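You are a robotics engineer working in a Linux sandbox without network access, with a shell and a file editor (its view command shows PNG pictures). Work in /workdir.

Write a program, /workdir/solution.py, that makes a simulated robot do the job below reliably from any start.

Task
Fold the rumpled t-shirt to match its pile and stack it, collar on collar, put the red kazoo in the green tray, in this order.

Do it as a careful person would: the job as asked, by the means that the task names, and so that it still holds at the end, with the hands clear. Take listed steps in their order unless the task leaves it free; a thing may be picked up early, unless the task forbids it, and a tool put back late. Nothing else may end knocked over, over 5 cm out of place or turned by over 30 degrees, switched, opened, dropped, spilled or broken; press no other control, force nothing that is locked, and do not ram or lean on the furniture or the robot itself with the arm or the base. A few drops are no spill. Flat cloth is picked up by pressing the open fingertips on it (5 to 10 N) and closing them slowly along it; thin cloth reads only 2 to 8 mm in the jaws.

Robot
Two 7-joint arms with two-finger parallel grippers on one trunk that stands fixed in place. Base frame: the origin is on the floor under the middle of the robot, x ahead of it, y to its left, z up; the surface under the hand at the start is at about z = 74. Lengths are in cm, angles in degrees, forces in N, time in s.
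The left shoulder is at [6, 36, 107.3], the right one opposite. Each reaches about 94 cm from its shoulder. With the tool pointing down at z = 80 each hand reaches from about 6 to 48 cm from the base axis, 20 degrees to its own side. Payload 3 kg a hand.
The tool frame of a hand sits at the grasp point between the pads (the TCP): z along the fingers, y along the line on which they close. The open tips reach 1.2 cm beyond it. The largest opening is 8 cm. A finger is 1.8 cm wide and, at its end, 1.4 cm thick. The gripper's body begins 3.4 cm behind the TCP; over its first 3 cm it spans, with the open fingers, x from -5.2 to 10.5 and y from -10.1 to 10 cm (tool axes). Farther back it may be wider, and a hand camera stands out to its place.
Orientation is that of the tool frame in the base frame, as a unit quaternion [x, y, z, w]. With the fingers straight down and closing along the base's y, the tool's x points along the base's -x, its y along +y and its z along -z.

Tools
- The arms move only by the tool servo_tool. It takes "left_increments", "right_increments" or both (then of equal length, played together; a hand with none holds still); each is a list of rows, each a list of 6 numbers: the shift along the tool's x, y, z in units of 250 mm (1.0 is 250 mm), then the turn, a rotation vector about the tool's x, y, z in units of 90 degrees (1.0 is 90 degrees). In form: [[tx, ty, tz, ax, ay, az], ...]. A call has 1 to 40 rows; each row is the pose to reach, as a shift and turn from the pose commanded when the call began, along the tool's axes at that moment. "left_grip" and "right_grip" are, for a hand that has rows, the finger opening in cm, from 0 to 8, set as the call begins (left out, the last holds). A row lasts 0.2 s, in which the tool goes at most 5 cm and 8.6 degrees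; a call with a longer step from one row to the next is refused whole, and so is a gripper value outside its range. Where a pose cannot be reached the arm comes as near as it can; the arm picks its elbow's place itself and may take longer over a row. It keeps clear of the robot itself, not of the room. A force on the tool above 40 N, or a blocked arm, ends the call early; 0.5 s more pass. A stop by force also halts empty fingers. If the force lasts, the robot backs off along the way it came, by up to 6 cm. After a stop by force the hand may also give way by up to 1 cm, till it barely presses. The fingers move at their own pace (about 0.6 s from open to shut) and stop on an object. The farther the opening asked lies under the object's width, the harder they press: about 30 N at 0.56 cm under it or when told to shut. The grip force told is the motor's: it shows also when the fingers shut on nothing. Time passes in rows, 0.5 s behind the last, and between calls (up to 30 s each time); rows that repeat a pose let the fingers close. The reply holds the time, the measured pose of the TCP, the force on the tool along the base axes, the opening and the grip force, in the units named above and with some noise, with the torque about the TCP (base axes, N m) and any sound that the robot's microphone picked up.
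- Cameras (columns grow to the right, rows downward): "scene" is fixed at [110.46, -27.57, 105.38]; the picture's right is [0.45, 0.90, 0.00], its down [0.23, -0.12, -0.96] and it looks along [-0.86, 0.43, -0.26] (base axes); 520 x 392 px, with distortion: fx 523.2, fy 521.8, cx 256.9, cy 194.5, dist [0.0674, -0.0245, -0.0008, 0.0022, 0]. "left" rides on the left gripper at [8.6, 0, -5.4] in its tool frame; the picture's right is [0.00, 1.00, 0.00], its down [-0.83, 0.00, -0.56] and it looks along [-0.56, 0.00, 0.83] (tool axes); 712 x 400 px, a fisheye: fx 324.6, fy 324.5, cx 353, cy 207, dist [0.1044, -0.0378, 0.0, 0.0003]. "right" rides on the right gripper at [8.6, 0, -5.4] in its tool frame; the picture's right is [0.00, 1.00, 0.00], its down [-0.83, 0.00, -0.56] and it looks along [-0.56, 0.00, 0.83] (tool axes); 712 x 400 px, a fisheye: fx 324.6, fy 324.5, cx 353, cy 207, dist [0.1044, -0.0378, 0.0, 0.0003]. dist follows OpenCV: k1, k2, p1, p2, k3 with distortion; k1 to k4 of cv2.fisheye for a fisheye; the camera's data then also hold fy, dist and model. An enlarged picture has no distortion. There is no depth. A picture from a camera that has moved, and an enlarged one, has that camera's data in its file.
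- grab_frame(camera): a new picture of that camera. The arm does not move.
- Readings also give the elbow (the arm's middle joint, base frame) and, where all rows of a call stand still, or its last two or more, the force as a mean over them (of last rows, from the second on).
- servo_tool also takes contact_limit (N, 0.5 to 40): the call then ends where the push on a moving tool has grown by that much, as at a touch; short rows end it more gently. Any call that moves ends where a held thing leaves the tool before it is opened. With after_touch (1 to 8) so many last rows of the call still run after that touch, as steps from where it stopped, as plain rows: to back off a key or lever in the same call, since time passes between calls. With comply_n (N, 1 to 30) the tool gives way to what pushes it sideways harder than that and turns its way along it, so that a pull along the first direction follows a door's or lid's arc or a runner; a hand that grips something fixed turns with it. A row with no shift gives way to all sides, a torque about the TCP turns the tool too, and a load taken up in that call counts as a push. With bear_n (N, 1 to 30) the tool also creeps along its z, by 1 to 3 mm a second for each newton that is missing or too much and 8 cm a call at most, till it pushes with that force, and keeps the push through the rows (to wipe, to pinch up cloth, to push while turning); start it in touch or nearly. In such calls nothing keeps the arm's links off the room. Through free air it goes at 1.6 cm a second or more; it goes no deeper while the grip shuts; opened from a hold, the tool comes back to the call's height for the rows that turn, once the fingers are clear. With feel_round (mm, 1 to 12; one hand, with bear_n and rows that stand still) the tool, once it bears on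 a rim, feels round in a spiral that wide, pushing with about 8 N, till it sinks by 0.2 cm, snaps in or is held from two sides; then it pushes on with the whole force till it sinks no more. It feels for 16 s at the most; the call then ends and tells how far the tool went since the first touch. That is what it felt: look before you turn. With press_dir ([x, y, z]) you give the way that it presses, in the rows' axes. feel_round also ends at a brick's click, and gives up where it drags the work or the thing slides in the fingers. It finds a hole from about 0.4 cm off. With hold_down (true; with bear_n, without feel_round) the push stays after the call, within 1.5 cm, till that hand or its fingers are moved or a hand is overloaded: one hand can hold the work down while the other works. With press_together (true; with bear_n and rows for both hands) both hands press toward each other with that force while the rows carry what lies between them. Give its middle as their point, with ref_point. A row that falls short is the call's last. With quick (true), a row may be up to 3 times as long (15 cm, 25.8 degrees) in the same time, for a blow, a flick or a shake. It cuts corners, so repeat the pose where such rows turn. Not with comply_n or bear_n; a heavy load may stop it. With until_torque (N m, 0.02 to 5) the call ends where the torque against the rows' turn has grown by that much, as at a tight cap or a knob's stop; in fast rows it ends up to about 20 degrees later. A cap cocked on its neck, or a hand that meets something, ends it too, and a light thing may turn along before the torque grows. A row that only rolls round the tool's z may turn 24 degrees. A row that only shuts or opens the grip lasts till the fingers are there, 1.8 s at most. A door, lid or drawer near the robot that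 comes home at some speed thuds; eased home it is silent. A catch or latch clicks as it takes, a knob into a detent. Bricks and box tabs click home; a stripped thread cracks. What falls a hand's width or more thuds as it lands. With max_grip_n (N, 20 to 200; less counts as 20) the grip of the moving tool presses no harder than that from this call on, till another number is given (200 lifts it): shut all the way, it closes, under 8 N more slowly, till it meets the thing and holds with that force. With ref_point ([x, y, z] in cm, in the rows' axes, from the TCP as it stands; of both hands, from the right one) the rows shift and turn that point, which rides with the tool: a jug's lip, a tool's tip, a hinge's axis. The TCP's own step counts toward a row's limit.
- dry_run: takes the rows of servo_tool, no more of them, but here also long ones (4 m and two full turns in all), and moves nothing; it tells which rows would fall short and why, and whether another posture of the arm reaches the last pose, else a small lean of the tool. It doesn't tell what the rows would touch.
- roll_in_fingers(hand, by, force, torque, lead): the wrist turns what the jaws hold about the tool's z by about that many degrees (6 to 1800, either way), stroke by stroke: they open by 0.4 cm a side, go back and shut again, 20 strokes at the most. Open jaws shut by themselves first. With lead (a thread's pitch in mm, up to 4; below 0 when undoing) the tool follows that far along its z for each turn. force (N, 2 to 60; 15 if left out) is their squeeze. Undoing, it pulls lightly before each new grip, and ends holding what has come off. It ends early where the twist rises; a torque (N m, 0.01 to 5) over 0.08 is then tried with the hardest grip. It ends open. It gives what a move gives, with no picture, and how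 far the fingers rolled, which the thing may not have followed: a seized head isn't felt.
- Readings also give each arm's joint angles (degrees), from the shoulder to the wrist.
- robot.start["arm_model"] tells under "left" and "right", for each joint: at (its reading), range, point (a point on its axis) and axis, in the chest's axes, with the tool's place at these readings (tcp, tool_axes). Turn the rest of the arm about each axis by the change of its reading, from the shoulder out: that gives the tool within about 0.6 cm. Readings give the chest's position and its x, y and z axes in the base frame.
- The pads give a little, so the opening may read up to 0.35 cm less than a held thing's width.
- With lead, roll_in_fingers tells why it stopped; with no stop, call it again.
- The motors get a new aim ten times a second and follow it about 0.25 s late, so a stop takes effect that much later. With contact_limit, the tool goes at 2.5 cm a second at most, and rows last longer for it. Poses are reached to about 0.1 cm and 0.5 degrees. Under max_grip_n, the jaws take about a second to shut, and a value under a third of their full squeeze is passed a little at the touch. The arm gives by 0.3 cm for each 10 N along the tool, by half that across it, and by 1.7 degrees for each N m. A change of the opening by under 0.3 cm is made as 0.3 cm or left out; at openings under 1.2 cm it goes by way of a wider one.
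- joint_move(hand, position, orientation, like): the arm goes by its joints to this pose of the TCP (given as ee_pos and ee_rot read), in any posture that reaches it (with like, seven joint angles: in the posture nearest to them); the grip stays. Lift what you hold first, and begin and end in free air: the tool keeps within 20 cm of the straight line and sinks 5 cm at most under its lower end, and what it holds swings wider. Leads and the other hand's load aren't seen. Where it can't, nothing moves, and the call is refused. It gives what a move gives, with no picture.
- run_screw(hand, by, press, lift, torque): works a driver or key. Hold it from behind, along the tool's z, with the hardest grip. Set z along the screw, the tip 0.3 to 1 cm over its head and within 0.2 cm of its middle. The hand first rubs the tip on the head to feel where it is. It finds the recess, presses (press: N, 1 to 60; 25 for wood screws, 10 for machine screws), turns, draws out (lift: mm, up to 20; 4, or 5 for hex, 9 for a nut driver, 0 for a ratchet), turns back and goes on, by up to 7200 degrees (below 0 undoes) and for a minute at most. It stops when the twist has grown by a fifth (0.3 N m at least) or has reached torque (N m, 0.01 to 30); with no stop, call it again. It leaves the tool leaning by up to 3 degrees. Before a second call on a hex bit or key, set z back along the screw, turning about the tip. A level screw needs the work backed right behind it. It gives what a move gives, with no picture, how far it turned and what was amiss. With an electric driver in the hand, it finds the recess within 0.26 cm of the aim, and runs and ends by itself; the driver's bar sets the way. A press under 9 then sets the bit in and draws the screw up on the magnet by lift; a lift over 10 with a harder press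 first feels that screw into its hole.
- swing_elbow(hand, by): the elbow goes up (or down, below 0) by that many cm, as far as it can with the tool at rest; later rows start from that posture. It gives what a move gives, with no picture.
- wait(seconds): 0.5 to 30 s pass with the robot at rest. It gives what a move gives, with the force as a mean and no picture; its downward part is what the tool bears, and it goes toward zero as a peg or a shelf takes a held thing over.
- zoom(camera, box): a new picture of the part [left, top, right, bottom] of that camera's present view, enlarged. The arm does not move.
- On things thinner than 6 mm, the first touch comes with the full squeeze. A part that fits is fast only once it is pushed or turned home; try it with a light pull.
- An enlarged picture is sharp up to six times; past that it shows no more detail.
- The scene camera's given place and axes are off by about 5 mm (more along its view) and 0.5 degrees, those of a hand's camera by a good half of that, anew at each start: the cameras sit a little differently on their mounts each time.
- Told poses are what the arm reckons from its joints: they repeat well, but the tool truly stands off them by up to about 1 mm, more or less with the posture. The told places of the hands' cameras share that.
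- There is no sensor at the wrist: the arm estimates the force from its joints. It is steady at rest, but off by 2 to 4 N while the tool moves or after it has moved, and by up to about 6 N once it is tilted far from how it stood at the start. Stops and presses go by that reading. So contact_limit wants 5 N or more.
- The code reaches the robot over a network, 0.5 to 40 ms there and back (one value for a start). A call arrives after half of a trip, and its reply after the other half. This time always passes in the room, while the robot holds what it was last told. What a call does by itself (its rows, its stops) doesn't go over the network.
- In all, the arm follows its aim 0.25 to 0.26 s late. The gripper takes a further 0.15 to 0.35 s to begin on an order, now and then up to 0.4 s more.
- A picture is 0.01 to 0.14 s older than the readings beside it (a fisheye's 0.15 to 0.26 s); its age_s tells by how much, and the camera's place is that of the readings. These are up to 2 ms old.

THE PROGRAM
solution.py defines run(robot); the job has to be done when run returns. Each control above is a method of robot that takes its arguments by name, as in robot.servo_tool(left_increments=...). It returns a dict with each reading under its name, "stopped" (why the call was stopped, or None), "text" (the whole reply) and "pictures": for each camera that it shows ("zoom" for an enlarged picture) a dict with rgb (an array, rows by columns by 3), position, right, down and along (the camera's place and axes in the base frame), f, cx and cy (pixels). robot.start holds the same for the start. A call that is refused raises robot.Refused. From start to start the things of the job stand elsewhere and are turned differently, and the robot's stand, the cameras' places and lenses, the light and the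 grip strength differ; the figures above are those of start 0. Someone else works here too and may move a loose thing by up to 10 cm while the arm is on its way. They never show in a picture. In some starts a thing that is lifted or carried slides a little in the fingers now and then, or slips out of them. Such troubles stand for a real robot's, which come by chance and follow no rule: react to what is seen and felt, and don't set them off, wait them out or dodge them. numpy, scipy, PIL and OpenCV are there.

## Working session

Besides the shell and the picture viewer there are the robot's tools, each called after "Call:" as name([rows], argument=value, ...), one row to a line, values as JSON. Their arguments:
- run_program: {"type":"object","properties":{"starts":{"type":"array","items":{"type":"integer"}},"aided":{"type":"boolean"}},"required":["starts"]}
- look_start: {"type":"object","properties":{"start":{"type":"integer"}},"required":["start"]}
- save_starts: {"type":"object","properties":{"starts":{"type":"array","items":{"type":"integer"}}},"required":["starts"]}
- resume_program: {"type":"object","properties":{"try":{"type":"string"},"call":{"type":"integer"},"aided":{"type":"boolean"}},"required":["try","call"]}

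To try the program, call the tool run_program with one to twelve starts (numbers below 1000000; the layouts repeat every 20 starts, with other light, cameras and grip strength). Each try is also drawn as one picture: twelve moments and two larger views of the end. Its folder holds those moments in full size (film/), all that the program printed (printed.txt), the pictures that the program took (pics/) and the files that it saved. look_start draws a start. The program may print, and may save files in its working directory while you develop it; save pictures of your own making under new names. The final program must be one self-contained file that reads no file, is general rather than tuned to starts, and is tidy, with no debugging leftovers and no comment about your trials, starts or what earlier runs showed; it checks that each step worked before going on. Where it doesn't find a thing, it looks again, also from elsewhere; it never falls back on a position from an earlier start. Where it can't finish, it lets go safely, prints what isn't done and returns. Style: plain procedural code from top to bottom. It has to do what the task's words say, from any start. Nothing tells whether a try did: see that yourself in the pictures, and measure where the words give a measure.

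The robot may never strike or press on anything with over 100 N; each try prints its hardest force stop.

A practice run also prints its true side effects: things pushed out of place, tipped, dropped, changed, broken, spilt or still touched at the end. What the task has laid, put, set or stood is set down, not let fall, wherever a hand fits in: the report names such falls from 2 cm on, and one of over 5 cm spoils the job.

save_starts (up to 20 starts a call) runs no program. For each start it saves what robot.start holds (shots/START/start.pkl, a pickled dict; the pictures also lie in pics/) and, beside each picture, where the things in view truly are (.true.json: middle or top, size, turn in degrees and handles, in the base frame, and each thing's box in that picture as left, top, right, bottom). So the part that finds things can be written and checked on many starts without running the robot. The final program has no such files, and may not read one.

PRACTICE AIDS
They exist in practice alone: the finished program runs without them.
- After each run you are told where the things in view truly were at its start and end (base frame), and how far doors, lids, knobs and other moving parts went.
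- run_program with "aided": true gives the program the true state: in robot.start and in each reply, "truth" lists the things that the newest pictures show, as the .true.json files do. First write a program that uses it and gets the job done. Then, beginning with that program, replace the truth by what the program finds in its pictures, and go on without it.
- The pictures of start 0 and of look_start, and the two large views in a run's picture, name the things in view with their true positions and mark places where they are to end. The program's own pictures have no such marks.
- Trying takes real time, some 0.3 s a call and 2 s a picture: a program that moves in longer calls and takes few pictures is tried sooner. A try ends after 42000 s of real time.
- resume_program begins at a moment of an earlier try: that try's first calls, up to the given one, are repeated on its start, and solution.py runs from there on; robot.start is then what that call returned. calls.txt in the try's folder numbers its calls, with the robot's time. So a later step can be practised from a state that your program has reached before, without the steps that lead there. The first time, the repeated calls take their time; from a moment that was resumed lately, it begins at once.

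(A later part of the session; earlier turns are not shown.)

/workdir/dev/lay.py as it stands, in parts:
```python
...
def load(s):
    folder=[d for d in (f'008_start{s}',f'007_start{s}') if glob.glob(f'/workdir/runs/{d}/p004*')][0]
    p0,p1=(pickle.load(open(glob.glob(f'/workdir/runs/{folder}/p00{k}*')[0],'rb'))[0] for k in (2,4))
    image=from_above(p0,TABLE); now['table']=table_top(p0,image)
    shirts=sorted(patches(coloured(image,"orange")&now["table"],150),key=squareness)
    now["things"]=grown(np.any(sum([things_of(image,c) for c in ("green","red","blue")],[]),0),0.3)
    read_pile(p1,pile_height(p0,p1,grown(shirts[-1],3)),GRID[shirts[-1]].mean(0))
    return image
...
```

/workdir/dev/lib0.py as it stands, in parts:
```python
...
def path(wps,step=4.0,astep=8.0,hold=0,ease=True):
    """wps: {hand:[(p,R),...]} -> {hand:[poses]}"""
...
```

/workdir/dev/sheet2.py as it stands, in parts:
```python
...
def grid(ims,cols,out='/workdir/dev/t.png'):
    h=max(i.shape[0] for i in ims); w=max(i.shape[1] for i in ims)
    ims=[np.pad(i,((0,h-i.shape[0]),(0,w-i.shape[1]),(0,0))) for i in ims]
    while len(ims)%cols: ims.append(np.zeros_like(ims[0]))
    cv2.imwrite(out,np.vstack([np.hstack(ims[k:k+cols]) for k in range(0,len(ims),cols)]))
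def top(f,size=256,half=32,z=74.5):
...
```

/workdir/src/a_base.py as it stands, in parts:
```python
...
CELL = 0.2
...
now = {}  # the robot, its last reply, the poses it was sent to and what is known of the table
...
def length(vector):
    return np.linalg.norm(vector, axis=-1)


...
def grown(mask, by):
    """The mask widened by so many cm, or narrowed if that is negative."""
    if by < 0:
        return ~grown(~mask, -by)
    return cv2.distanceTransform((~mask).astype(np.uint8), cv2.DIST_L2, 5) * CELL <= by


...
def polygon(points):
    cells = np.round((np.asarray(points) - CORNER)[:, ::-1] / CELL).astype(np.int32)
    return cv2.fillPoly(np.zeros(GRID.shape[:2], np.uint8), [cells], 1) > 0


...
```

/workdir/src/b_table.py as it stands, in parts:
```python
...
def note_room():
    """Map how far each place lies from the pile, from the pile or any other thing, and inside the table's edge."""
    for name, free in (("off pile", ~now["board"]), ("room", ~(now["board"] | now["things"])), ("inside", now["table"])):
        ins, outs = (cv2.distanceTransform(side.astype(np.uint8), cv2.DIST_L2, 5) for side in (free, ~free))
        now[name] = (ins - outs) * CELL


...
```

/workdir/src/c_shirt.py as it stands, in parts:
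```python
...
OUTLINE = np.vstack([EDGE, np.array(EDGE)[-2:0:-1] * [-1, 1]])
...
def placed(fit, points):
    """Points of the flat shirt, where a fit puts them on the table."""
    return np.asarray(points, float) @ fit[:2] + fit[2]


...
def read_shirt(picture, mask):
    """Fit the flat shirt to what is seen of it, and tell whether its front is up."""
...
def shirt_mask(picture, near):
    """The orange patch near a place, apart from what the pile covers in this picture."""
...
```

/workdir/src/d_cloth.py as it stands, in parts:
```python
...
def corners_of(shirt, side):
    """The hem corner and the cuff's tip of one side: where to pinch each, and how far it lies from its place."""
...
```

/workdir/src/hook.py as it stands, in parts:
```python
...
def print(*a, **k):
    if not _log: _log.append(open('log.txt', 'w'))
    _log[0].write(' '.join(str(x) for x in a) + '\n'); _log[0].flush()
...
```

View /workdir/dev/t.png

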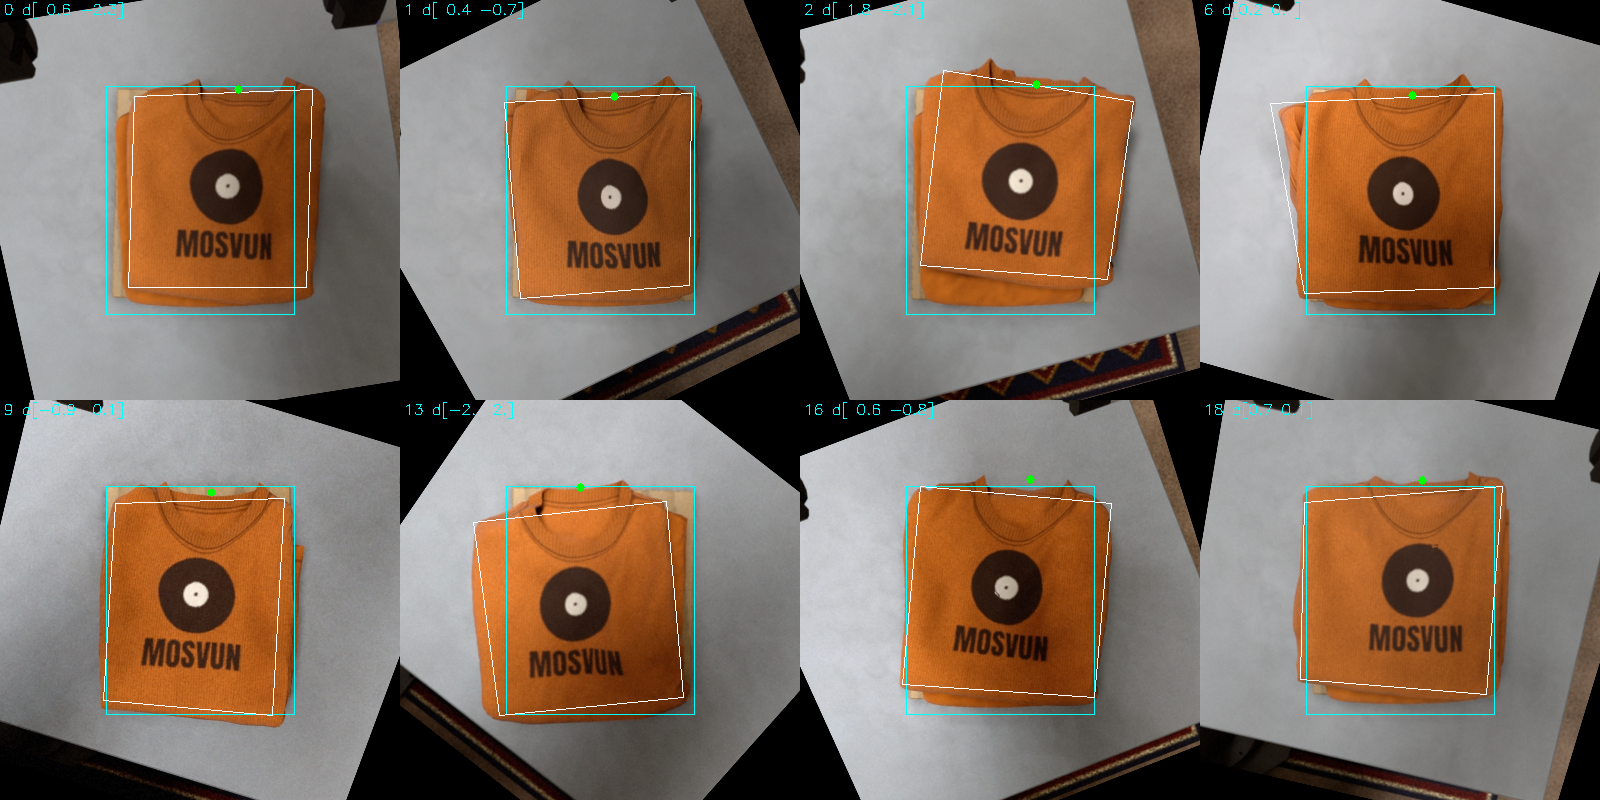

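```bash
cd /workdir; python3 dev/sheet2.py 015 19,3,7,14 see_shirt 10 190 34; for s in 19 3 7 14; do echo == $s; grep -v '^\[' runs/015_start$s/log.txt | cut -c1-170 | head -60; done
```

```text
== 19
  flat? [99.   0.9 99.  99. ] overlap 0.27 front False score 33 missing 515 out 0
  lay cost 8.1 [ 36. -16.] 0 1
  lay cost 0.4 [74. -9.] 0 -1
  flat? [ 1.1  5.   6.  99. ] overlap 0.46 front False score 54 missing 347 out 53
  lay cost 8.1 [ 36. -16.] 0 1
  lay cost 0.4 [74. -9.] 0 -1
  flat? [99.  10.9  1.8  1.8] overlap 0.50 front False score 60 missing 309 out 0
  lay cost 75.5 [ 39. -19.] 24 1.0
  flat? [99.   1.9  3.   9.9] overlap 0.64 front False score 65 missing 205 out 0
  lay cost 75.5 [ 39. -19.] 24 1.0
  flat? [ 3.7 99.   3.9  6.3] overlap 0.60 front False score 66 missing 160 out 13
  lay cost 75.5 [ 39. -19.] 24 1.0
  flat? [ 1.9 99.   1.4  7.3] overlap 0.70 front False score 77 missing 73 out 14
  lay cost 75.5 [ 39. -19.] 24 1.0
  flat? [ 4.7 99.   0.8  6.9] overlap 0.75 front False score 79 missing 23 out 20
  lay cost 75.5 [ 39. -19.] 24 1.0
  flat? [ 4.1 99.   0.8  7. ] overlap 0.76 front False score 80 missing 17 out 24
  lay cost 75.5 [ 39. -19.] 24 1.0
  flat? [ 4.9 99.   0.8  7. ] overlap 0.76 front False score 80 missing 17 out 23
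Stopped: the shirt could not be spread flat. Not done: fold the t-shirt and stack it on its pile; put the red kazoo in the green tray.
== 3
  flat? [99.   0.5 99.  99. ] overlap 0.19 front False score 27 missing 626 out 30
  lay cost 0.5 [35. -4.] 0 1
  lay cost 0.3 [72. -1.] 0 -1
  flat? [ 1.5 11.   0.3 99. ] overlap 0.54 front False score 64 missing 184 out 0
  lay cost 4.4 [35. -4.] 0 1
  lay cost 0.6 [78. -1.] 0 -1
  flat? [99.   1.1  1.8  0.6] overlap 0.64 front False score 96 missing 273 out 0
  lay cost 41.3 [35.  0.] 0 1.0
  flat? [4.  0.1 3.1 3.5] overlap 0.93 front False score 136 missing 3 out 0
  side -1 {'left': [34.0, 15.0, 75.0, -106.0, -0.0, -0.0], 'right': [34.0, -16.0, 75.0, 74.0, 0.0, 0.0]}
  first crease excess [-0.6 -1.4] moved [-0.7  0.2]
  side 1 {'left': [75.0, 2.0, 75.0, -104.0, -0.0, -0.0], 'right': [58.0, -18.0, 75.0, 76.0, 0.0, 0.0]}
  strip [ 43.  -19.6] 68.5 40.5 [[-5.7, -8.6, -7.9, -7.7, -8.0, -8.1, -8.3, -8.7, -9.0, -9.3, -9.3, -9.1], [7.4, 7.2, 7.3, 7.7, 8.0, 8.3, 8.5, 8.7, 8.9, 9.1, 9.3, 9.4]]
   pair [ 63.  13.  75. 187. -18.  -2.] [ 50.  18.  75. 367.  18.   2.] 3.4
  strip [ 43.  -19.7] 68.7 40.5 [[-5.4, -8.7, -8.2, -7.7, -8.0, -8.1, -8.3, -8.7, -8.9, -9.3, -9.3, -9.1], [7.3, 7.2, 7.3, 7.6, 8.0, 8.3, 8.5, 8.7, 8.9, 9.1, 9.3, 9.4]]
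   pair [ 63.  13.  75. 188. -18.  -2.] [ 50.  18.  75. 368.  18.   2.] 3.4
  strip [ 43.  -19.7] 68.6 40.6 [[-5.4, -8.7, -8.2, -7.6, -8.0, -8.1, -8.3, -8.7, -9.0, -9.3, -9.3, -9.1], [7.3, 7.2, 7.4, 7.7, 8.0, 8.3, 8.5, 8.6, 8.9, 9.2, 9.3, 9.5]]
   pair [ 63.  13.  75. 188. -18.  -2.] [ 50.  18.  75. 368.  18.   2.] 3.4
  strip [ 42.9 -19.7] 68.6 40.5 [[-5.4, -8.6, -8.1, -7.7, -8.0, -8.1, -8.3, -8.6, -9.0, -9.3, -9.4, -9.1], [7.3, 7.2, 7.3, 7.7, 8.0, 8.2, 8.5, 8.6, 8.9, 9.1, 9.3, 9.4]]
   pair [ 63.  13.  75. 188. -18.  -2.] [ 50.  18.  75. 368.  18.   2.] 3.4
  AGAIN
  flat? [10.5 99.   1.8  9.2] overlap 0.48 front False score 56 missing 315 out 0
  lay cost 4.4 [35. -4.] 0 1
  lay cost 0.6 [78. -1.] 0 -1
  flat? [ 2.4 99.   0.9  8.6] overlap 0.54 front False score 67 missing 238 out 0
  lay cost 41.3 [35.  0.] 0 1.0
  flat? [ 4.1 99.   1.8  2.7] overlap 0.55 front False score 79 missing 361 out 0
  lay cost 41.3 [35.  0.] 0 1.0
  flat? [ 5.5 99.   1.9  6.9] overlap 0.55 front False score 67 missing 339 out 15
  lay cost 41.3 [35.  0.] 0 1.0
  flat? [3.3 0.5 2.8 5.6] overlap 0.93 front True score 157 missing 0 out 0
  lay cost 41.3 [35.  0.] 0 1.0
  lay cost 20.2 [78.  0.] 0 -1.0
  flat? [5.1 7.4 2.3 5. ] overlap 0.61 front False score 71 missing 251 out 13
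Stopped: the shirt could not be spread flat. Not done: fold the t-shirt and stack it on its pile; put the red kazoo in the green tray.
== 7
  flat? [99.   1.8 99.  99. ] overlap 0.22 front False score 29 missing 573 out 0
  lay cost 6.2 [ 44. -19.] 40 1
  lay cost 0.4 [ 71. -11.] 0 -1
  flat? [ 1.2  2.1  0.3 99. ] overlap 0.58 front False score 86 missing 242 out 16
  lay cost 50.4 [ 37. -12.] 0 1.0
  flat? [1.1 3.5 0.5 0.2] overlap 0.95 front True score 166 missing 0 out 0
  lay cost 47.8 [82. -8.] 16 -1.0
  lay cost 50.4 [ 37. -12.] 0 1.0
  flat? [0.9 1.8 2.2 1.7] overlap 0.91 front False score 126 missing 1 out 0
  side 1 {'left': [36.0, 3.0, 75.0, -73.0, 0.0, -0.0], 'right': [37.0, -28.0, 75.0, 107.0, -0.0, 0.0]}
  first crease excess [ 1.1 -1.2] moved [-1.  -0.1]
  side -1 {'left': [59.0, 9.0, 75.0, -75.0, 0.0, -0.0], 'right': [76.0, -14.0, 75.0, 105.0, -0.0, 0.0]}
  strip [46.5  8.7] -73.4 41.9 [[-8.7, -9.2, -9.3, -9.4, -9.4, -9.3, -9.2, -9.1, -9.1, -9.1, -9.1, -9.2], [9.7, 9.4, 9.2, 9.0, 9.0, 8.8, 8.7, 8.6, 8.6, 9.4, 9.7, 9.7]]
   pair [ 51. -30.  75. -44.  13. -12.] [ 65. -26.  75. 136. -13.  12.] 3.4
  AGAIN
  MOVED green [38.44191146 18.80769549]
  flat? [ 9.2 99.   1.2 99. ] overlap 0.28 front False score 39 missing 471 out 0
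  lay cost 7.5 [ 46. -21.] 40 1
  lay cost 0.4 [ 72. -11.] 0 -1
  flat? [99.   1.3 99.   9.8] overlap 0.28 front False score 39 missing 541 out 0
  lay cost 7.6 [ 46. -21.] 40 1
  lay cost 0.4 [ 72. -11.] 0 -1
  flat? [99.   0.7  1.3  0.4] overlap 0.64 front True score 100 missing 273 out 0
  lay cost 24.9 [74. -4.] 32 -1.0
  flat? [1.4 0.6 3.8 0.5] overlap 0.91 front False score 124 missing 2 out 0
  side -1 None
  AGAIN
Stopped: the shirt could not be folded neatly onto its pile. Not done: fold the t-shirt and stack it on its pile; put the red kazoo in the green tray.
== 14
  flat? [99.   1.9 99.  99. ] overlap 0.22 front False score 28 missing 561 out 0
  flat? [99.   1.3 99.  99. ] overlap 0.22 front False score 30 missing 578 out 0
  lay cost 1.0 [44.  2.] -8 1
  lay cost 0.2 [68. -1.] 0 -1
  flat? [99.   0.8 99.   0.6] overlap 0.34 front False score 63 missing 562 out 40
  lay cost 1.0 [44.  2.] -8 1
  lay cost 0.2 [68. -1.] 0 -1
  flat? [ 0.5  7.9  1.6 99. ] overlap 0.34 front False score 49 missing 463 out 13
  lay cost 1.0 [44.  2.] -8 1
  lay cost 0.2 [68. -1.] 0 -1
  flat? [99.   9.1  1.1  0.3] overlap 0.50 front False score 75 missing 364 out 32
  lay cost 22.2 [33. -2.] 8 1.0
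  flat? [0.8 0.1 4.3 2.3] overlap 0.94 front True score 158 missing 0 out 19
  lay cost 22.2 [33. -2.] 8 1.0
  lay cost 14.3 [75. -2.] -8 -1.0
  flat? [2.4 0.5 0.4 3.1] overlap 0.93 front False score 127 missing 0 out 0
  side -1 {'left': [31.0, 8.0, 75.0, -97.0, -0.0, -0.0], 'right': [33.0, -19.0, 75.0, 83.0, -1.0, -10.0]}
  first crease excess [-1.2 -0.4] moved [-0.2  0.1]
  side 1 {'left': [72.0, 3.0, 75.0, -97.0, -0.0, -0.0], 'right': [60.0, -20.0, 75.0, 83.0, -1.0, -10.0]}
  strip [ 47.4 -22.6] 83.5 38.9 [[-9.9, -10.3, -9.2, -8.9, -9.0, -9.2, -9.1, -9.0, -9.3, -9.4, -9.4, -9.1], [9.3, 8.9, 8.9, 9.6, 9.8, 9.8, 9.9, 9.8, 9.7, 9.2, 8.7, 8.1]]
  AGAIN
  flat? [99.  99.   2.3  7.2] overlap 0.51 front False score 56 missing 265 out 0
  lay cost 1.0 [44.  2.] -8 1
  lay cost 0.2 [68. -1.] 0 -1
  flat? [ 1.6 99.   0.7  9.4] overlap 0.53 front True score 61 missing 223 out 20
  lay cost 14.3 [75. -2.] -8 -1.0
  flat? [ 2.3 99.   2.6  9.8] overlap 0.53 front False score 59 missing 242 out 0
Stopped: the shirt could not be spread flat. Not done: fold the t-shirt and stack it on its pile; put the red kazoo in the green tray.
```

View /workdir/dev/t.png

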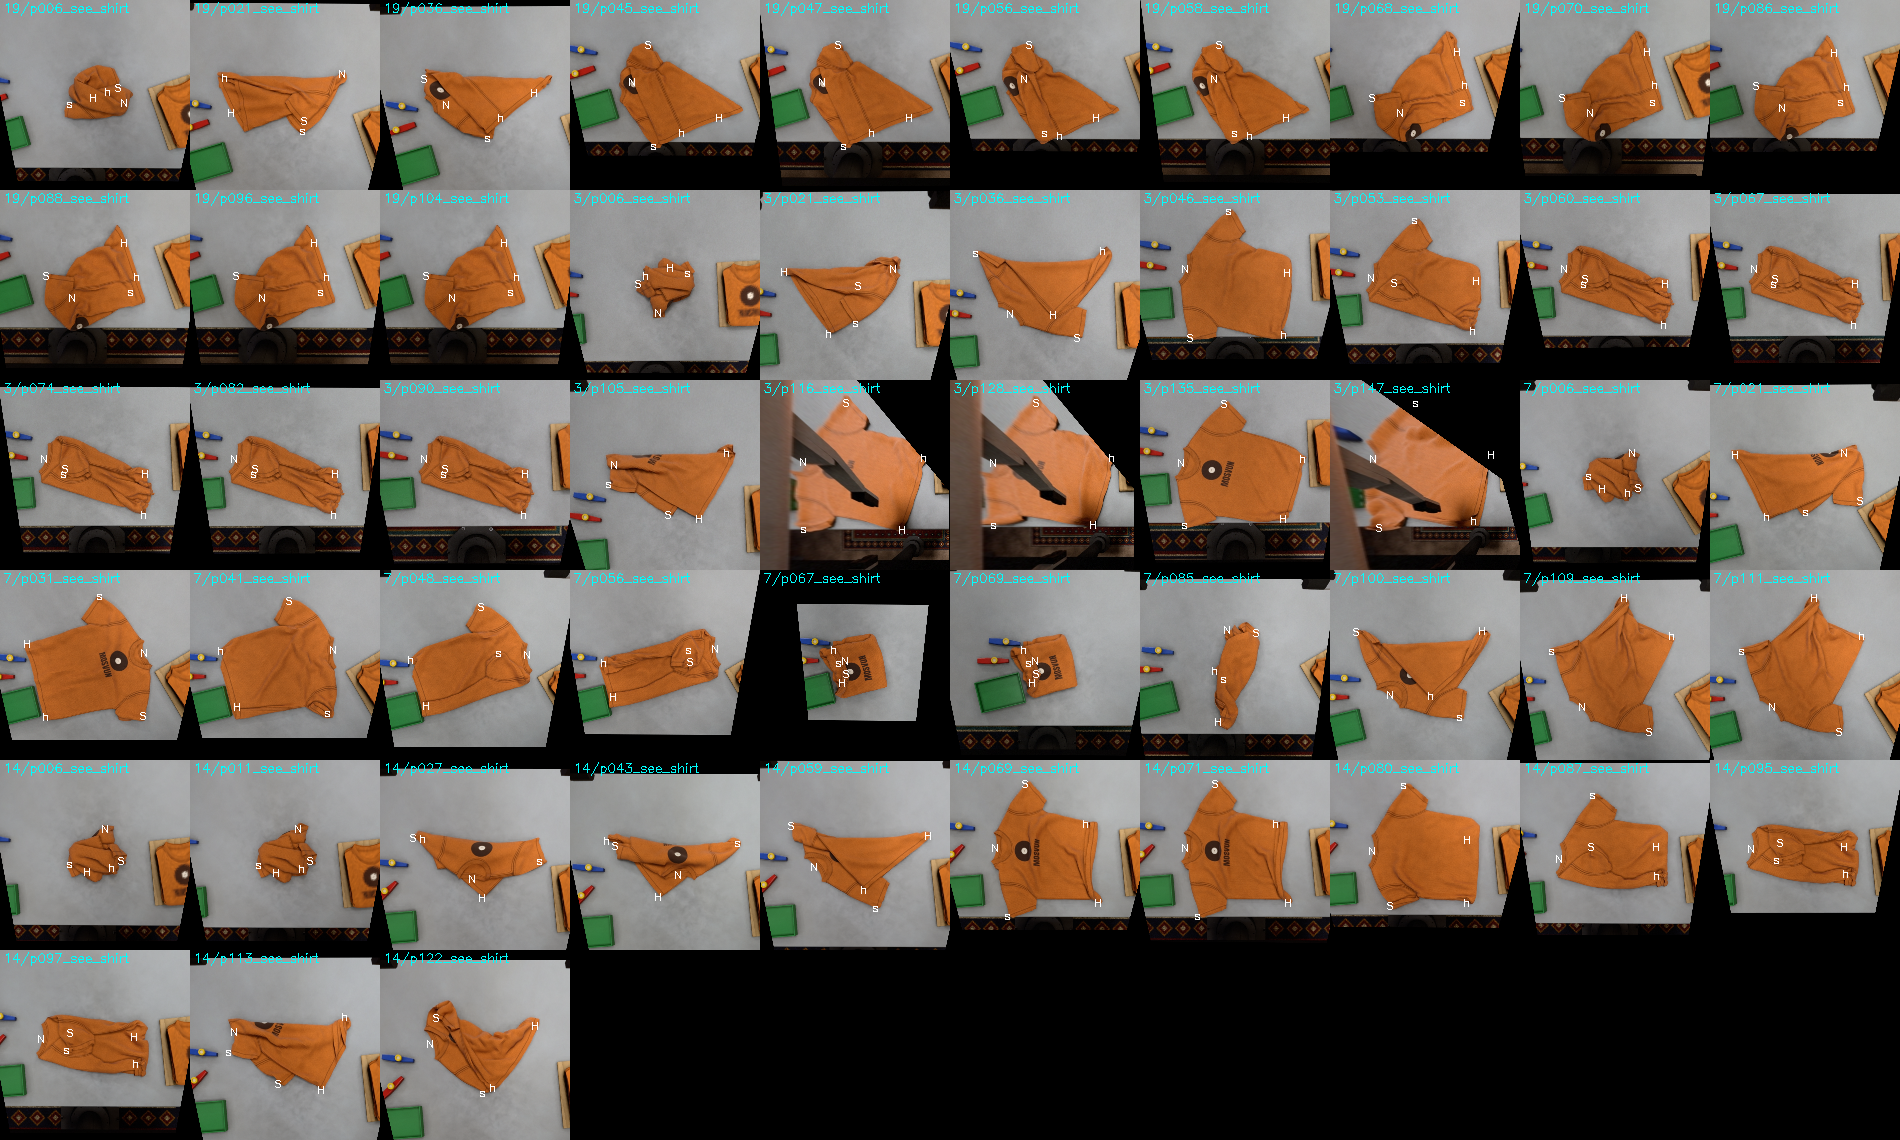

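```bash
cd /workdir; cat > dev/cal.py <<'E'
import pickle,glob,sys,numpy as np,cv2,os
G={}; exec(''.join(open(f'/workdir/src/{f}.py').read() for f in 'a_base b_table c_shirt d_cloth d_fold d_stack'.split()),G); globals().update(G); G['note']=lambda *a:None
cv2.setNumThreads(1)
S=pickle.load(open('/workdir/dev/states.pkl','rb'))
out=[]
files=sorted(sum([glob.glob(f'/workdir/runs/{r}_start*/p*see_shirt*.pkl') for r in sys.argv[2].split(',')],[]))
for f in files:
    s=int(f.split('_start')[1].split('/')[0])%20
    log=open(os.path.dirname(f)+'/log.txt').read(); n=int(f.split('/p')[-1][:3])
    line=[l for l in log.split('\n') if l.startswith(f'[{n}] PIC')]
    if not line or 'spread' not in line[0] or 'hang' in line[0]: continue
    pic,T,H=pickle.load(open(f,'rb')); T=[t for t in T or [] if t['name']=='orange t-shirt']
    if not T or s not in S or pic['position'][2]<115: continue
    now.update(S[s]); note_room(); T=T[0]
    mask=shirt_mask(pic,np.array(T['centre'][:2]))
    if mask is None: continue
    sh=read_shirt(pic,mask); own=np.array(T['own_corners'])[:,:2]
    for side in (1,-1):
        (hem,hm),(cuff,cm)=corners_of(sh,side)
        if hem is None or cuff is None: ok=None
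        else:
            e=min(([length(hem-own[i]),length(cuff-own[2+i])] for i in (0,1)),key=sum); ok=e
        out.append(dict(f=f,side=side,score=sh['score'],overlap=sh['overlap'],hm=hm,cm=cm,err=ok,meets=sh['meets'],front=sh['front'],area=mask.sum()*CELL**2,fit=sh['fit'],
             outside=(mask&~grown(polygon(placed(sh['fit'],OUTLINE)),1.5)).sum()*CELL**2,open=T['lies_open']))
pickle.dump(out,open(sys.argv[1],'wb'))
E
ls runs | cut -c1-3 | uniq | tr '\n' ' '; (timeout 560 python3 dev/cal.py /tmp/calA.pkl 015,012,010 & timeout 560 python3 dev/cal.py /tmp/calB.pkl 014,013,011,009,008; wait); ls -la /tmp/cal*.pkl
```

```text
002 003 004 005 006 007 008 009 010 011 012 013 014 015 -rw-r--r-- 1 agent agent 169404 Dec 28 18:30 /tmp/calA.pkl
-rw-r--r-- 1 agent agent  98545 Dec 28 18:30 /tmp/calB.pkl
```

```bash
cd /workdir; python3 - <<'E'
import pickle,numpy as np
D=pickle.load(open('/tmp/calA.pkl','rb'))+pickle.load(open('/tmp/calB.pkl','rb'))
print(len(D))
R=[d for d in D if d['err'] is not None and d['hm']<=7 and d['cm']<=10 and d['score']>48 and d['score']<110]
R.sort(key=lambda d:d['score'])
for d in R:
    e=d['err']; good=e[0]<4.5 and e[1]<6
    print(d['f'][14:32].ljust(20),d['side'],'sc %3.0f ov %.2f hm %.1f cm %.1f'%(d['score'],d['overlap'],d['hm'],d['cm']),'edge %.0f seam %.0f'%(d['meets'][0].sum(),d['meets'][1].sum()),'out %3.0f'%d['outside'],'err',np.round(e,1),'GOOD' if good else '')
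E
```

```text
288
015_start2/p052_se   1 sc  48 ov 0.36 hm 1.3 cm 1.7 edge 26 seam 16 out   5 err [19.9  1.4] 
015_start14/p043_s   1 sc  49 ov 0.34 hm 0.5 cm 7.9 edge 26 seam 17 out  10 err [26.   5.2] 
015_start1/p022_se   1 sc  49 ov 0.35 hm 4.4 cm 1.3 edge 26 seam 18 out   8 err [5.7 1.6] 
008_start4/p057_se   1 sc  53 ov 0.39 hm 1.6 cm 5.5 edge 31 seam 15 out   0 err [25.2  0.4] 
008_start4/p036_se   -1 sc  53 ov 0.34 hm 1.1 cm 0.6 edge 31 seam 18 out   0 err [1.4 2.6] GOOD
015_start19/p021_s   1 sc  54 ov 0.46 hm 1.1 cm 5.0 edge 28 seam 17 out  31 err [6.7 1.8] 
015_start3/p090_se   -1 sc  56 ov 0.48 hm 1.8 cm 9.2 edge 29 seam 18 out   0 err [32.7 27.5] 
015_start14/p097_s   -1 sc  56 ov 0.51 hm 2.3 cm 7.2 edge 28 seam 18 out   0 err [30.6 24.1] 
015_start2/p036_se   -1 sc  57 ov 0.32 hm 0.4 cm 2.6 edge 34 seam 19 out   5 err [27.4  1.9] 
015_start14/p122_s   -1 sc  59 ov 0.53 hm 2.6 cm 9.8 edge 31 seam 18 out   0 err [ 2.3 20.7] 
008_start4/p021_se   1 sc  59 ov 0.42 hm 3.4 cm 1.9 edge 31 seam 22 out   0 err [11.9  1.8] 
015_start1/p037_se   -1 sc  59 ov 0.42 hm 0.3 cm 8.0 edge 31 seam 22 out  13 err [12.5  4. ] 
015_start6/p092_se   -1 sc  59 ov 0.52 hm 0.9 cm 8.9 edge 29 seam 21 out   0 err [35.9 29.5] 
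015_start19/p036_s   -1 sc  60 ov 0.50 hm 1.8 cm 1.8 edge 33 seam 17 out   6 err [20.2  1.6] 
015_start14/p113_s   -1 sc  61 ov 0.53 hm 0.7 cm 9.4 edge 29 seam 22 out  14 err [2.3 7.4] 
015_start16/p031_s   1 sc  63 ov 0.49 hm 0.3 cm 7.5 edge 34 seam 20 out   0 err [ 1.8 14.2] 
015_start19/p047_s   -1 sc  65 ov 0.64 hm 3.0 cm 9.9 edge 35 seam 15 out   0 err [21.2  6.9] 
015_start19/p058_s   -1 sc  66 ov 0.60 hm 3.9 cm 6.3 edge 33 seam 21 out  10 err [ 8.4 24.7] 
015_start19/p056_s   -1 sc  66 ov 0.60 hm 3.9 cm 6.2 edge 33 seam 21 out  10 err [ 8.4 24.7] 
015_start3/p105_se   -1 sc  67 ov 0.54 hm 0.9 cm 8.6 edge 35 seam 22 out   5 err [ 2.3 21.4] 
008_start8/p021_se   1 sc  68 ov 0.51 hm 2.4 cm 0.6 edge 36 seam 24 out   0 err [1.5 1.9] GOOD
008_start2/p036_se   -1 sc  72 ov 0.50 hm 0.9 cm 0.7 edge 35 seam 30 out  27 err [ 0.7 25.3] 
015_start14/p059_s   -1 sc  75 ov 0.50 hm 1.1 cm 0.3 edge 46 seam 20 out  13 err [28.3  2.2] 
015_start16/p022_s   1 sc  75 ov 0.60 hm 0.8 cm 8.0 edge 40 seam 25 out   0 err [ 2.3 15.8] 
015_start19/p068_s   -1 sc  75 ov 0.66 hm 1.0 cm 8.2 edge 40 seam 22 out   0 err [ 7.8 22.8] 
015_start19/p086_s   -1 sc  76 ov 0.71 hm 0.8 cm 7.6 edge 40 seam 21 out   2 err [ 8.1 18.2] 
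015_start19/p070_s   -1 sc  77 ov 0.70 hm 1.4 cm 7.3 edge 40 seam 22 out   8 err [ 7.6 20.3] 
008_start6/p021_se   1 sc  77 ov 0.57 hm 1.1 cm 2.6 edge 40 seam 29 out  21 err [ 1.8 14.4] 
008_start7/p022_se   1 sc  77 ov 0.54 hm 1.3 cm 0.3 edge 39 seam 31 out  40 err [ 1.6 17. ] 
015_start19/p088_s   -1 sc  79 ov 0.75 hm 0.8 cm 6.9 edge 42 seam 21 out   9 err [ 8.  18.9] 
015_start19/p104_s   -1 sc  80 ov 0.76 hm 0.8 cm 7.0 edge 43 seam 21 out  10 err [ 7.8 18.9] 
015_start19/p096_s   -1 sc  80 ov 0.76 hm 0.8 cm 7.0 edge 43 seam 21 out  10 err [ 7.9 19. ] 
008_start10/p021_s   1 sc  81 ov 0.56 hm 2.0 cm 1.2 edge 45 seam 28 out   1 err [ 2.2 22.5] 
015_start0/p026_se   1 sc  84 ov 0.65 hm 0.1 cm 5.6 edge 49 seam 22 out  10 err [30.6  5.9] 
015_start0/p026_se   -1 sc  84 ov 0.65 hm 0.4 cm 0.9 edge 49 seam 22 out  10 err [30.2  2.2] 
015_start7/p021_se   1 sc  86 ov 0.58 hm 1.2 cm 2.1 edge 47 seam 31 out  13 err [ 1.4 18. ] 
008_start8/p035_se   -1 sc  86 ov 0.72 hm 4.5 cm 1.6 edge 41 seam 33 out   9 err [3.4 1.6] GOOD
008_start8/p039_se   -1 sc  87 ov 0.72 hm 4.8 cm 1.7 edge 42 seam 34 out  10 err [3.4 1.7] GOOD
015_start1/p067_se   1 sc  87 ov 0.63 hm 1.4 cm 1.0 edge 46 seam 32 out  14 err [ 2.3 17.1] 
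008_start8/p031_se   -1 sc  88 ov 0.72 hm 4.7 cm 1.6 edge 42 seam 34 out   9 err [3.5 1.4] GOOD
015_start9/p021_se   1 sc  88 ov 0.66 hm 0.4 cm 3.7 edge 50 seam 26 out   0 err [29.4  0.5] 
015_start9/p021_se   -1 sc  88 ov 0.66 hm 0.5 cm 0.4 edge 50 seam 26 out   0 err [29.4  1.9] 
008_start9/p021_se   1 sc  90 ov 0.68 hm 0.6 cm 2.6 edge 50 seam 28 out   0 err [29.3  3.1] 
008_start9/p021_se   -1 sc  90 ov 0.68 hm 1.1 cm 0.6 edge 50 seam 28 out   0 err [29.1  1.6] 
008_start5/p021_se   1 sc  91 ov 0.66 hm 0.6 cm 4.1 edge 52 seam 26 out   0 err [29.1  2.3] 
008_start5/p021_se   -1 sc  91 ov 0.66 hm 0.4 cm 0.5 edge 52 seam 26 out   0 err [29.6  1.3] 
008_start11/p021_s   1 sc  91 ov 0.59 hm 0.8 cm 1.1 edge 51 seam 33 out   0 err [ 1.3 18.2] 
015_start6/p021_se   1 sc  95 ov 0.64 hm 0.8 cm 3.2 edge 54 seam 32 out   0 err [ 1.2 16.2] 
008_start4/p076_se   -1 sc  95 ov 0.66 hm 0.1 cm 0.6 edge 55 seam 29 out   0 err [27.7  2.3] 
015_start3/p036_se   -1 sc  96 ov 0.64 hm 1.8 cm 0.6 edge 56 seam 30 out   0 err [28.1  2.1] 
015_start13/p021_s   1 sc  99 ov 0.64 hm 0.7 cm 2.5 edge 57 seam 32 out   0 err [ 2.2 18.8] 
015_start7/p100_se   -1 sc 100 ov 0.64 hm 1.3 cm 0.4 edge 58 seam 32 out   0 err [28.2  1.1] 
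008_start3/p037_se   -1 sc 100 ov 0.67 hm 1.5 cm 0.9 edge 56 seam 33 out   0 err [24.3  2.1] 
015_start6/p104_se   -1 sc 100 ov 0.75 hm 2.6 cm 0.6 edge 54 seam 34 out   1 err [ 1.2 14.5] 
015_start6/p102_se   -1 sc 101 ov 0.75 hm 2.5 cm 0.5 edge 54 seam 34 out   1 err [ 1.2 14.5] 
015_start2/p094_se   -1 sc 104 ov 0.65 hm 1.8 cm 1.3 edge 48 seam 28 out   0 err [24.9  1. ] 
008_start2/p047_se   1 sc 106 ov 0.89 hm 1.1 cm 2.3 edge 60 seam 27 out   0 err [22.3  1. ] 
008_start2/p047_se   -1 sc 106 ov 0.89 hm 1.2 cm 5.4 edge 60 seam 27 out   0 err [21.   7.1] 
015_start18/p036_s   -1 sc 107 ov 0.82 hm 3.9 cm 0.8 edge 55 seam 39 out   1 err [12.1  2.6] 
008_start2/p057_se   1 sc 109 ov 0.86 hm 0.9 cm 4.6 edge 60 seam 34 out   8 err [23.8  1.2] 
008_start2/p059_se   1 sc 109 ov 0.86 hm 0.7 cm 4.8 edge 59 seam 34 out   6 err [24.   1.2] 
```

```bash
cd /workdir; sed -i 's/own\[2+i\]/own[3-i]/' dev/cal.py; (timeout 560 python3 dev/cal.py /tmp/calA.pkl 015,012,010 & timeout 560 python3 dev/cal.py /tmp/calB.pkl 014,013,011,009,008; wait); python3 - <<'E'
import pickle,numpy as np
D=pickle.load(open('/tmp/calA.pkl','rb'))+pickle.load(open('/tmp/calB.pkl','rb'))
print(len(D))
R=[d for d in D if d['err'] is not None and d['hm']<=7 and d['cm']<=10 and d['score']>44 and d['score']<110]
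R.sort(key=lambda d:d['score'])
for d in R:
    e=d['err']; good=e[0]<4.5 and e[1]<7.5
    print(d['f'][14:32].ljust(20),d['side'],'sc %3.0f ov %.2f hm %.1f cm %.1f'%(d['score'],d['overlap'],d['hm'],d['cm']),'edge %.0f seam %.0f'%(d['meets'][0].sum(),d['meets'][1].sum()),'out %3.0f'%d['outside'],'err',np.round(e,1),'GOOD' if good else '')
E
```

```text
288
015_start2/p052_se   1 sc  48 ov 0.36 hm 1.3 cm 1.7 edge 26 seam 16 out   5 err [2.8 1.4] GOOD
015_start14/p043_s   1 sc  49 ov 0.34 hm 0.5 cm 7.9 edge 26 seam 17 out  10 err [2.6 5.2] GOOD
015_start1/p022_se   1 sc  49 ov 0.35 hm 4.4 cm 1.3 edge 26 seam 18 out   8 err [6.4 1.6] 
008_start4/p057_se   1 sc  53 ov 0.39 hm 1.6 cm 5.5 edge 31 seam 15 out   0 err [1.8 0.4] GOOD
008_start4/p036_se   -1 sc  53 ov 0.34 hm 1.1 cm 0.6 edge 31 seam 18 out   0 err [1.4 2.7] GOOD
015_start19/p021_s   1 sc  54 ov 0.46 hm 1.1 cm 5.0 edge 28 seam 17 out  31 err [6.7 4. ] 
015_start3/p090_se   -1 sc  56 ov 0.48 hm 1.8 cm 9.2 edge 29 seam 18 out   0 err [32.7 28. ] 
015_start14/p097_s   -1 sc  56 ov 0.51 hm 2.3 cm 7.2 edge 28 seam 18 out   0 err [30.6 26.6] 
015_start2/p036_se   -1 sc  57 ov 0.32 hm 0.4 cm 2.6 edge 34 seam 19 out   5 err [1.9 1.9] GOOD
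015_start14/p122_s   -1 sc  59 ov 0.53 hm 2.6 cm 9.8 edge 31 seam 18 out   0 err [ 2.3 13.6] 
008_start4/p021_se   1 sc  59 ov 0.42 hm 3.4 cm 1.9 edge 31 seam 22 out   0 err [3.8 1.8] GOOD
015_start1/p037_se   -1 sc  59 ov 0.42 hm 0.3 cm 8.0 edge 31 seam 22 out  13 err [12.5  7.8] 
015_start6/p092_se   -1 sc  59 ov 0.52 hm 0.9 cm 8.9 edge 29 seam 21 out   0 err [35.9 28.1] 
015_start19/p036_s   -1 sc  60 ov 0.50 hm 1.8 cm 1.8 edge 33 seam 17 out   6 err [5.7 1.6] 
015_start14/p113_s   -1 sc  61 ov 0.53 hm 0.7 cm 9.4 edge 29 seam 22 out  14 err [ 2.3 14.4] 
015_start16/p031_s   1 sc  63 ov 0.49 hm 0.3 cm 7.5 edge 34 seam 20 out   0 err [1.8 3.6] GOOD
015_start19/p047_s   -1 sc  65 ov 0.64 hm 3.0 cm 9.9 edge 35 seam 15 out   0 err [7.  6.9] 
015_start19/p058_s   -1 sc  66 ov 0.60 hm 3.9 cm 6.3 edge 33 seam 21 out  10 err [ 8.4 13.7] 
015_start19/p056_s   -1 sc  66 ov 0.60 hm 3.9 cm 6.2 edge 33 seam 21 out  10 err [ 8.4 13.8] 
015_start3/p105_se   -1 sc  67 ov 0.54 hm 0.9 cm 8.6 edge 35 seam 22 out   5 err [2.3 2.7] GOOD
008_start8/p021_se   1 sc  68 ov 0.51 hm 2.4 cm 0.6 edge 36 seam 24 out   0 err [1.9 1.9] GOOD
008_start2/p036_se   -1 sc  72 ov 0.50 hm 0.9 cm 0.7 edge 35 seam 30 out  27 err [0.7 1.8] GOOD
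015_start14/p059_s   -1 sc  75 ov 0.50 hm 1.1 cm 0.3 edge 46 seam 20 out  13 err [1.8 2.2] GOOD
015_start16/p022_s   1 sc  75 ov 0.60 hm 0.8 cm 8.0 edge 40 seam 25 out   0 err [2.3 3.4] GOOD
015_start19/p068_s   -1 sc  75 ov 0.66 hm 1.0 cm 8.2 edge 40 seam 22 out   0 err [ 7.8 17.1] 
015_start19/p086_s   -1 sc  76 ov 0.71 hm 0.8 cm 7.6 edge 40 seam 21 out   2 err [ 8.1 21.9] 
015_start19/p070_s   -1 sc  77 ov 0.70 hm 1.4 cm 7.3 edge 40 seam 22 out   8 err [ 7.6 19.2] 
008_start6/p021_se   1 sc  77 ov 0.57 hm 1.1 cm 2.6 edge 40 seam 29 out  21 err [1.8 1.4] GOOD
008_start7/p022_se   1 sc  77 ov 0.54 hm 1.3 cm 0.3 edge 39 seam 31 out  40 err [1.6 1.9] GOOD
015_start19/p088_s   -1 sc  79 ov 0.75 hm 0.8 cm 6.9 edge 42 seam 21 out   9 err [ 8.  21.5] 
015_start19/p104_s   -1 sc  80 ov 0.76 hm 0.8 cm 7.0 edge 43 seam 21 out  10 err [ 7.8 21.5] 
015_start19/p096_s   -1 sc  80 ov 0.76 hm 0.8 cm 7.0 edge 43 seam 21 out  10 err [ 7.9 21.4] 
008_start10/p021_s   1 sc  81 ov 0.56 hm 2.0 cm 1.2 edge 45 seam 28 out   1 err [2.2 2.2] GOOD
015_start0/p026_se   1 sc  84 ov 0.65 hm 0.1 cm 5.6 edge 49 seam 22 out  10 err [1.9 5.9] GOOD
015_start0/p026_se   -1 sc  84 ov 0.65 hm 0.4 cm 0.9 edge 49 seam 22 out  10 err [2.4 2.2] GOOD
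015_start7/p021_se   1 sc  86 ov 0.58 hm 1.2 cm 2.1 edge 47 seam 31 out  13 err [1.4 2.7] GOOD
008_start8/p035_se   -1 sc  86 ov 0.72 hm 4.5 cm 1.6 edge 41 seam 33 out   9 err [2.8 1.6] GOOD
008_start8/p039_se   -1 sc  87 ov 0.72 hm 4.8 cm 1.7 edge 42 seam 34 out  10 err [2.8 1.7] GOOD
015_start1/p067_se   1 sc  87 ov 0.63 hm 1.4 cm 1.0 edge 46 seam 32 out  14 err [2.3 0.8] GOOD
008_start8/p031_se   -1 sc  88 ov 0.72 hm 4.7 cm 1.6 edge 42 seam 34 out   9 err [2.8 1.4] GOOD
015_start9/p021_se   1 sc  88 ov 0.66 hm 0.4 cm 3.7 edge 50 seam 26 out   0 err [1.8 0.5] GOOD
015_start9/p021_se   -1 sc  88 ov 0.66 hm 0.5 cm 0.4 edge 50 seam 26 out   0 err [1.9 1.9] GOOD
008_start9/p021_se   1 sc  90 ov 0.68 hm 0.6 cm 2.6 edge 50 seam 28 out   0 err [1.3 3.1] GOOD
008_start9/p021_se   -1 sc  90 ov 0.68 hm 1.1 cm 0.6 edge 50 seam 28 out   0 err [1.9 1.6] GOOD
008_start5/p021_se   1 sc  91 ov 0.66 hm 0.6 cm 4.1 edge 52 seam 26 out   0 err [2.  2.3] GOOD
008_start5/p021_se   -1 sc  91 ov 0.66 hm 0.4 cm 0.5 edge 52 seam 26 out   0 err [1.8 1.3] GOOD
008_start11/p021_s   1 sc  91 ov 0.59 hm 0.8 cm 1.1 edge 51 seam 33 out   0 err [1.3 2.4] GOOD
015_start6/p021_se   1 sc  95 ov 0.64 hm 0.8 cm 3.2 edge 54 seam 32 out   0 err [1.2 4.4] GOOD
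008_start4/p076_se   -1 sc  95 ov 0.66 hm 0.1 cm 0.6 edge 55 seam 29 out   0 err [1.8 2.3] GOOD
015_start3/p036_se   -1 sc  96 ov 0.64 hm 1.8 cm 0.6 edge 56 seam 30 out   0 err [2.  2.1] GOOD
015_start13/p021_s   1 sc  99 ov 0.64 hm 0.7 cm 2.5 edge 57 seam 32 out   0 err [2.2 4. ] GOOD
015_start7/p100_se   -1 sc 100 ov 0.64 hm 1.3 cm 0.4 edge 58 seam 32 out   0 err [2.3 1.1] GOOD
008_start3/p037_se   -1 sc 100 ov 0.67 hm 1.5 cm 0.9 edge 56 seam 33 out   0 err [1.5 2.1] GOOD
015_start6/p104_se   -1 sc 100 ov 0.75 hm 2.6 cm 0.6 edge 54 seam 34 out   1 err [1.2 1.7] GOOD
015_start6/p102_se   -1 sc 101 ov 0.75 hm 2.5 cm 0.5 edge 54 seam 34 out   1 err [1.2 1.7] GOOD
015_start2/p094_se   -1 sc 104 ov 0.65 hm 1.8 cm 1.3 edge 48 seam 28 out   0 err [1.7 1. ] GOOD
008_start2/p047_se   1 sc 106 ov 0.89 hm 1.1 cm 2.3 edge 60 seam 27 out   0 err [0.8 1. ] GOOD
008_start2/p047_se   -1 sc 106 ov 0.89 hm 1.2 cm 5.4 edge 60 seam 27 out   0 err [1.4 7.1] GOOD
015_start18/p036_s   -1 sc 107 ov 0.82 hm 3.9 cm 0.8 edge 55 seam 39 out   1 err [1.4 2.6] GOOD
008_start2/p057_se   1 sc 109 ov 0.86 hm 0.9 cm 4.6 edge 60 seam 34 out   8 err [1.7 1.2] GOOD
008_start2/p059_se   1 sc 109 ov 0.86 hm 0.7 cm 4.8 edge 59 seam 34 out   6 err [1.8 1.2] GOOD
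```

```bash
cd /workdir; python3 - <<'E'
exec(open('dev/sheet2.py').read().split("if __name__")[0])
import re
ims=[]
for s in (0,1,2,6,7,9,13,16,18):
    log=open(f'runs/015_start{s}/log.txt').read().split('\n')
    ns=[int(re.match(r'\[(\d+)',l).group(1)) for l in log if 'PIC see_shirt<see_packet' in l]
    for n in ns[:1] if s not in (1,2,6) else ns[-1:]:
        ims.append(top(glob.glob(f'runs/015_start{s}/p{n:03d}*')[0],480,18))
    print(s,[l.strip()[:120] for l in log if l.startswith(('   pair','  strip'))][-2:])
grid(ims,3)
E
```

```text
0 ['strip [ 50.8 -31.4] 90.2 42.6 [[-8.6, -8.8, -8.8, -8.8, -8.9, -8.9, -8.9, -8.9, -8.9, -9.1, -9.3, -9.5], [8.2, 8.4, 8.8,', 'pair [ 44.   9.  75. -37.   6.  -5.] [ 58.   8.  75. 143. -18.  13.] 3.4']
1 ['strip [62.1  8.9] -99.3 42.9 [[-8.4, -8.5, -8.8, -9.2, -9.1, -9.0, -8.9, -8.9, -8.7, -9.0, -9.1, -8.8], [8.6, 8.7, 8.8, ', 'pair [ 49. -30.  75. -42.  13. -12.] [ 62. -32.  75. 138. -13.  12.] 3.4']
2 ['strip [ 45.7 -42.1] 49.2 42.9 [[-9.3, -9.0, -8.4, -8.8, -9.1, -9.2, -9.3, -9.2, -9.4, -9.8, -10.2, -10.2], [8.5, 8.8, 9.', 'pair [ 66.  -6.  75. -73.   7. -21.] [ 78. -17.  75. 107.  -2.   8.] 3.4']
6 ['strip [74.   7.1] -151.2 43.0 [[-10.0, -9.4, -9.2, -9.5, -9.5, -9.4, -9.4, -9.4, -9.3, -9.7, -9.8, -9.5], [9.3, 9.4, 9.3', 'pair [ 36.  -5.  75. -90.   0. -18.] [ 42. -19.  75.  90.  -0.  18.] 3.4']
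7 ['strip [46.5  8.7] -73.4 41.9 [[-8.7, -9.2, -9.3, -9.4, -9.4, -9.3, -9.2, -9.1, -9.1, -9.1, -9.1, -9.2], [9.7, 9.4, 9.2, ', 'pair [ 51. -30.  75. -44.  13. -12.] [ 65. -26.  75. 136. -13.  12.] 3.4']
9 ['strip [ 46.4 -23.7] 81.9 42.9 [[-8.6, -8.8, -8.9, -8.8, -8.8, -8.8, -8.9, -8.8, -8.7, -8.8, -9.0, -8.9], [8.3, 8.6, 8.8,', 'pair [ 46.  18.  75. -55.  10. -15.] [ 59.  15.  75. 125. -10.  15.] 3.4']
13 ['strip [45.3  5.8] -68.4 41.8 [[-8.0, -8.5, -8.8, -9.2, -9.5, -9.7, -9.7, -9.6, -9.5, -9.6, -9.8, -9.7], [8.8, 8.9, 8.9, ', 'pair [ 52. -33.  75. -25.  20.  -9.] [ 67. -28.  75. 155.  -7.   3.] 3.4']
16 ['strip [63.3  1.7] -121.3 41.7 [[-8.8, -9.1, -9.3, -9.5, -9.8, -9.8, -9.6, -9.5, -9.5, -9.8, -10.1, -10.0], [9.2, 9.3, 9.', 'pair [ 37. -26.  75. -68.   7. -17.] [ 50. -36.  75. 112.  -7.  17.] 3.4']
18 ['strip [ 48.9 -28.8] 81.3 42.0 [[-9.2, -9.1, -8.8, -9.4, -9.4, -9.2, -9.1, -8.8, -9.0, -9.3, -9.4, -9.2], [8.9, 9.0, 9.2,', 'pair [ 48.  12.  75. -46.   6.  -6.] [ 62.   8.  75. 134. -15.  16.] 3.4']
```

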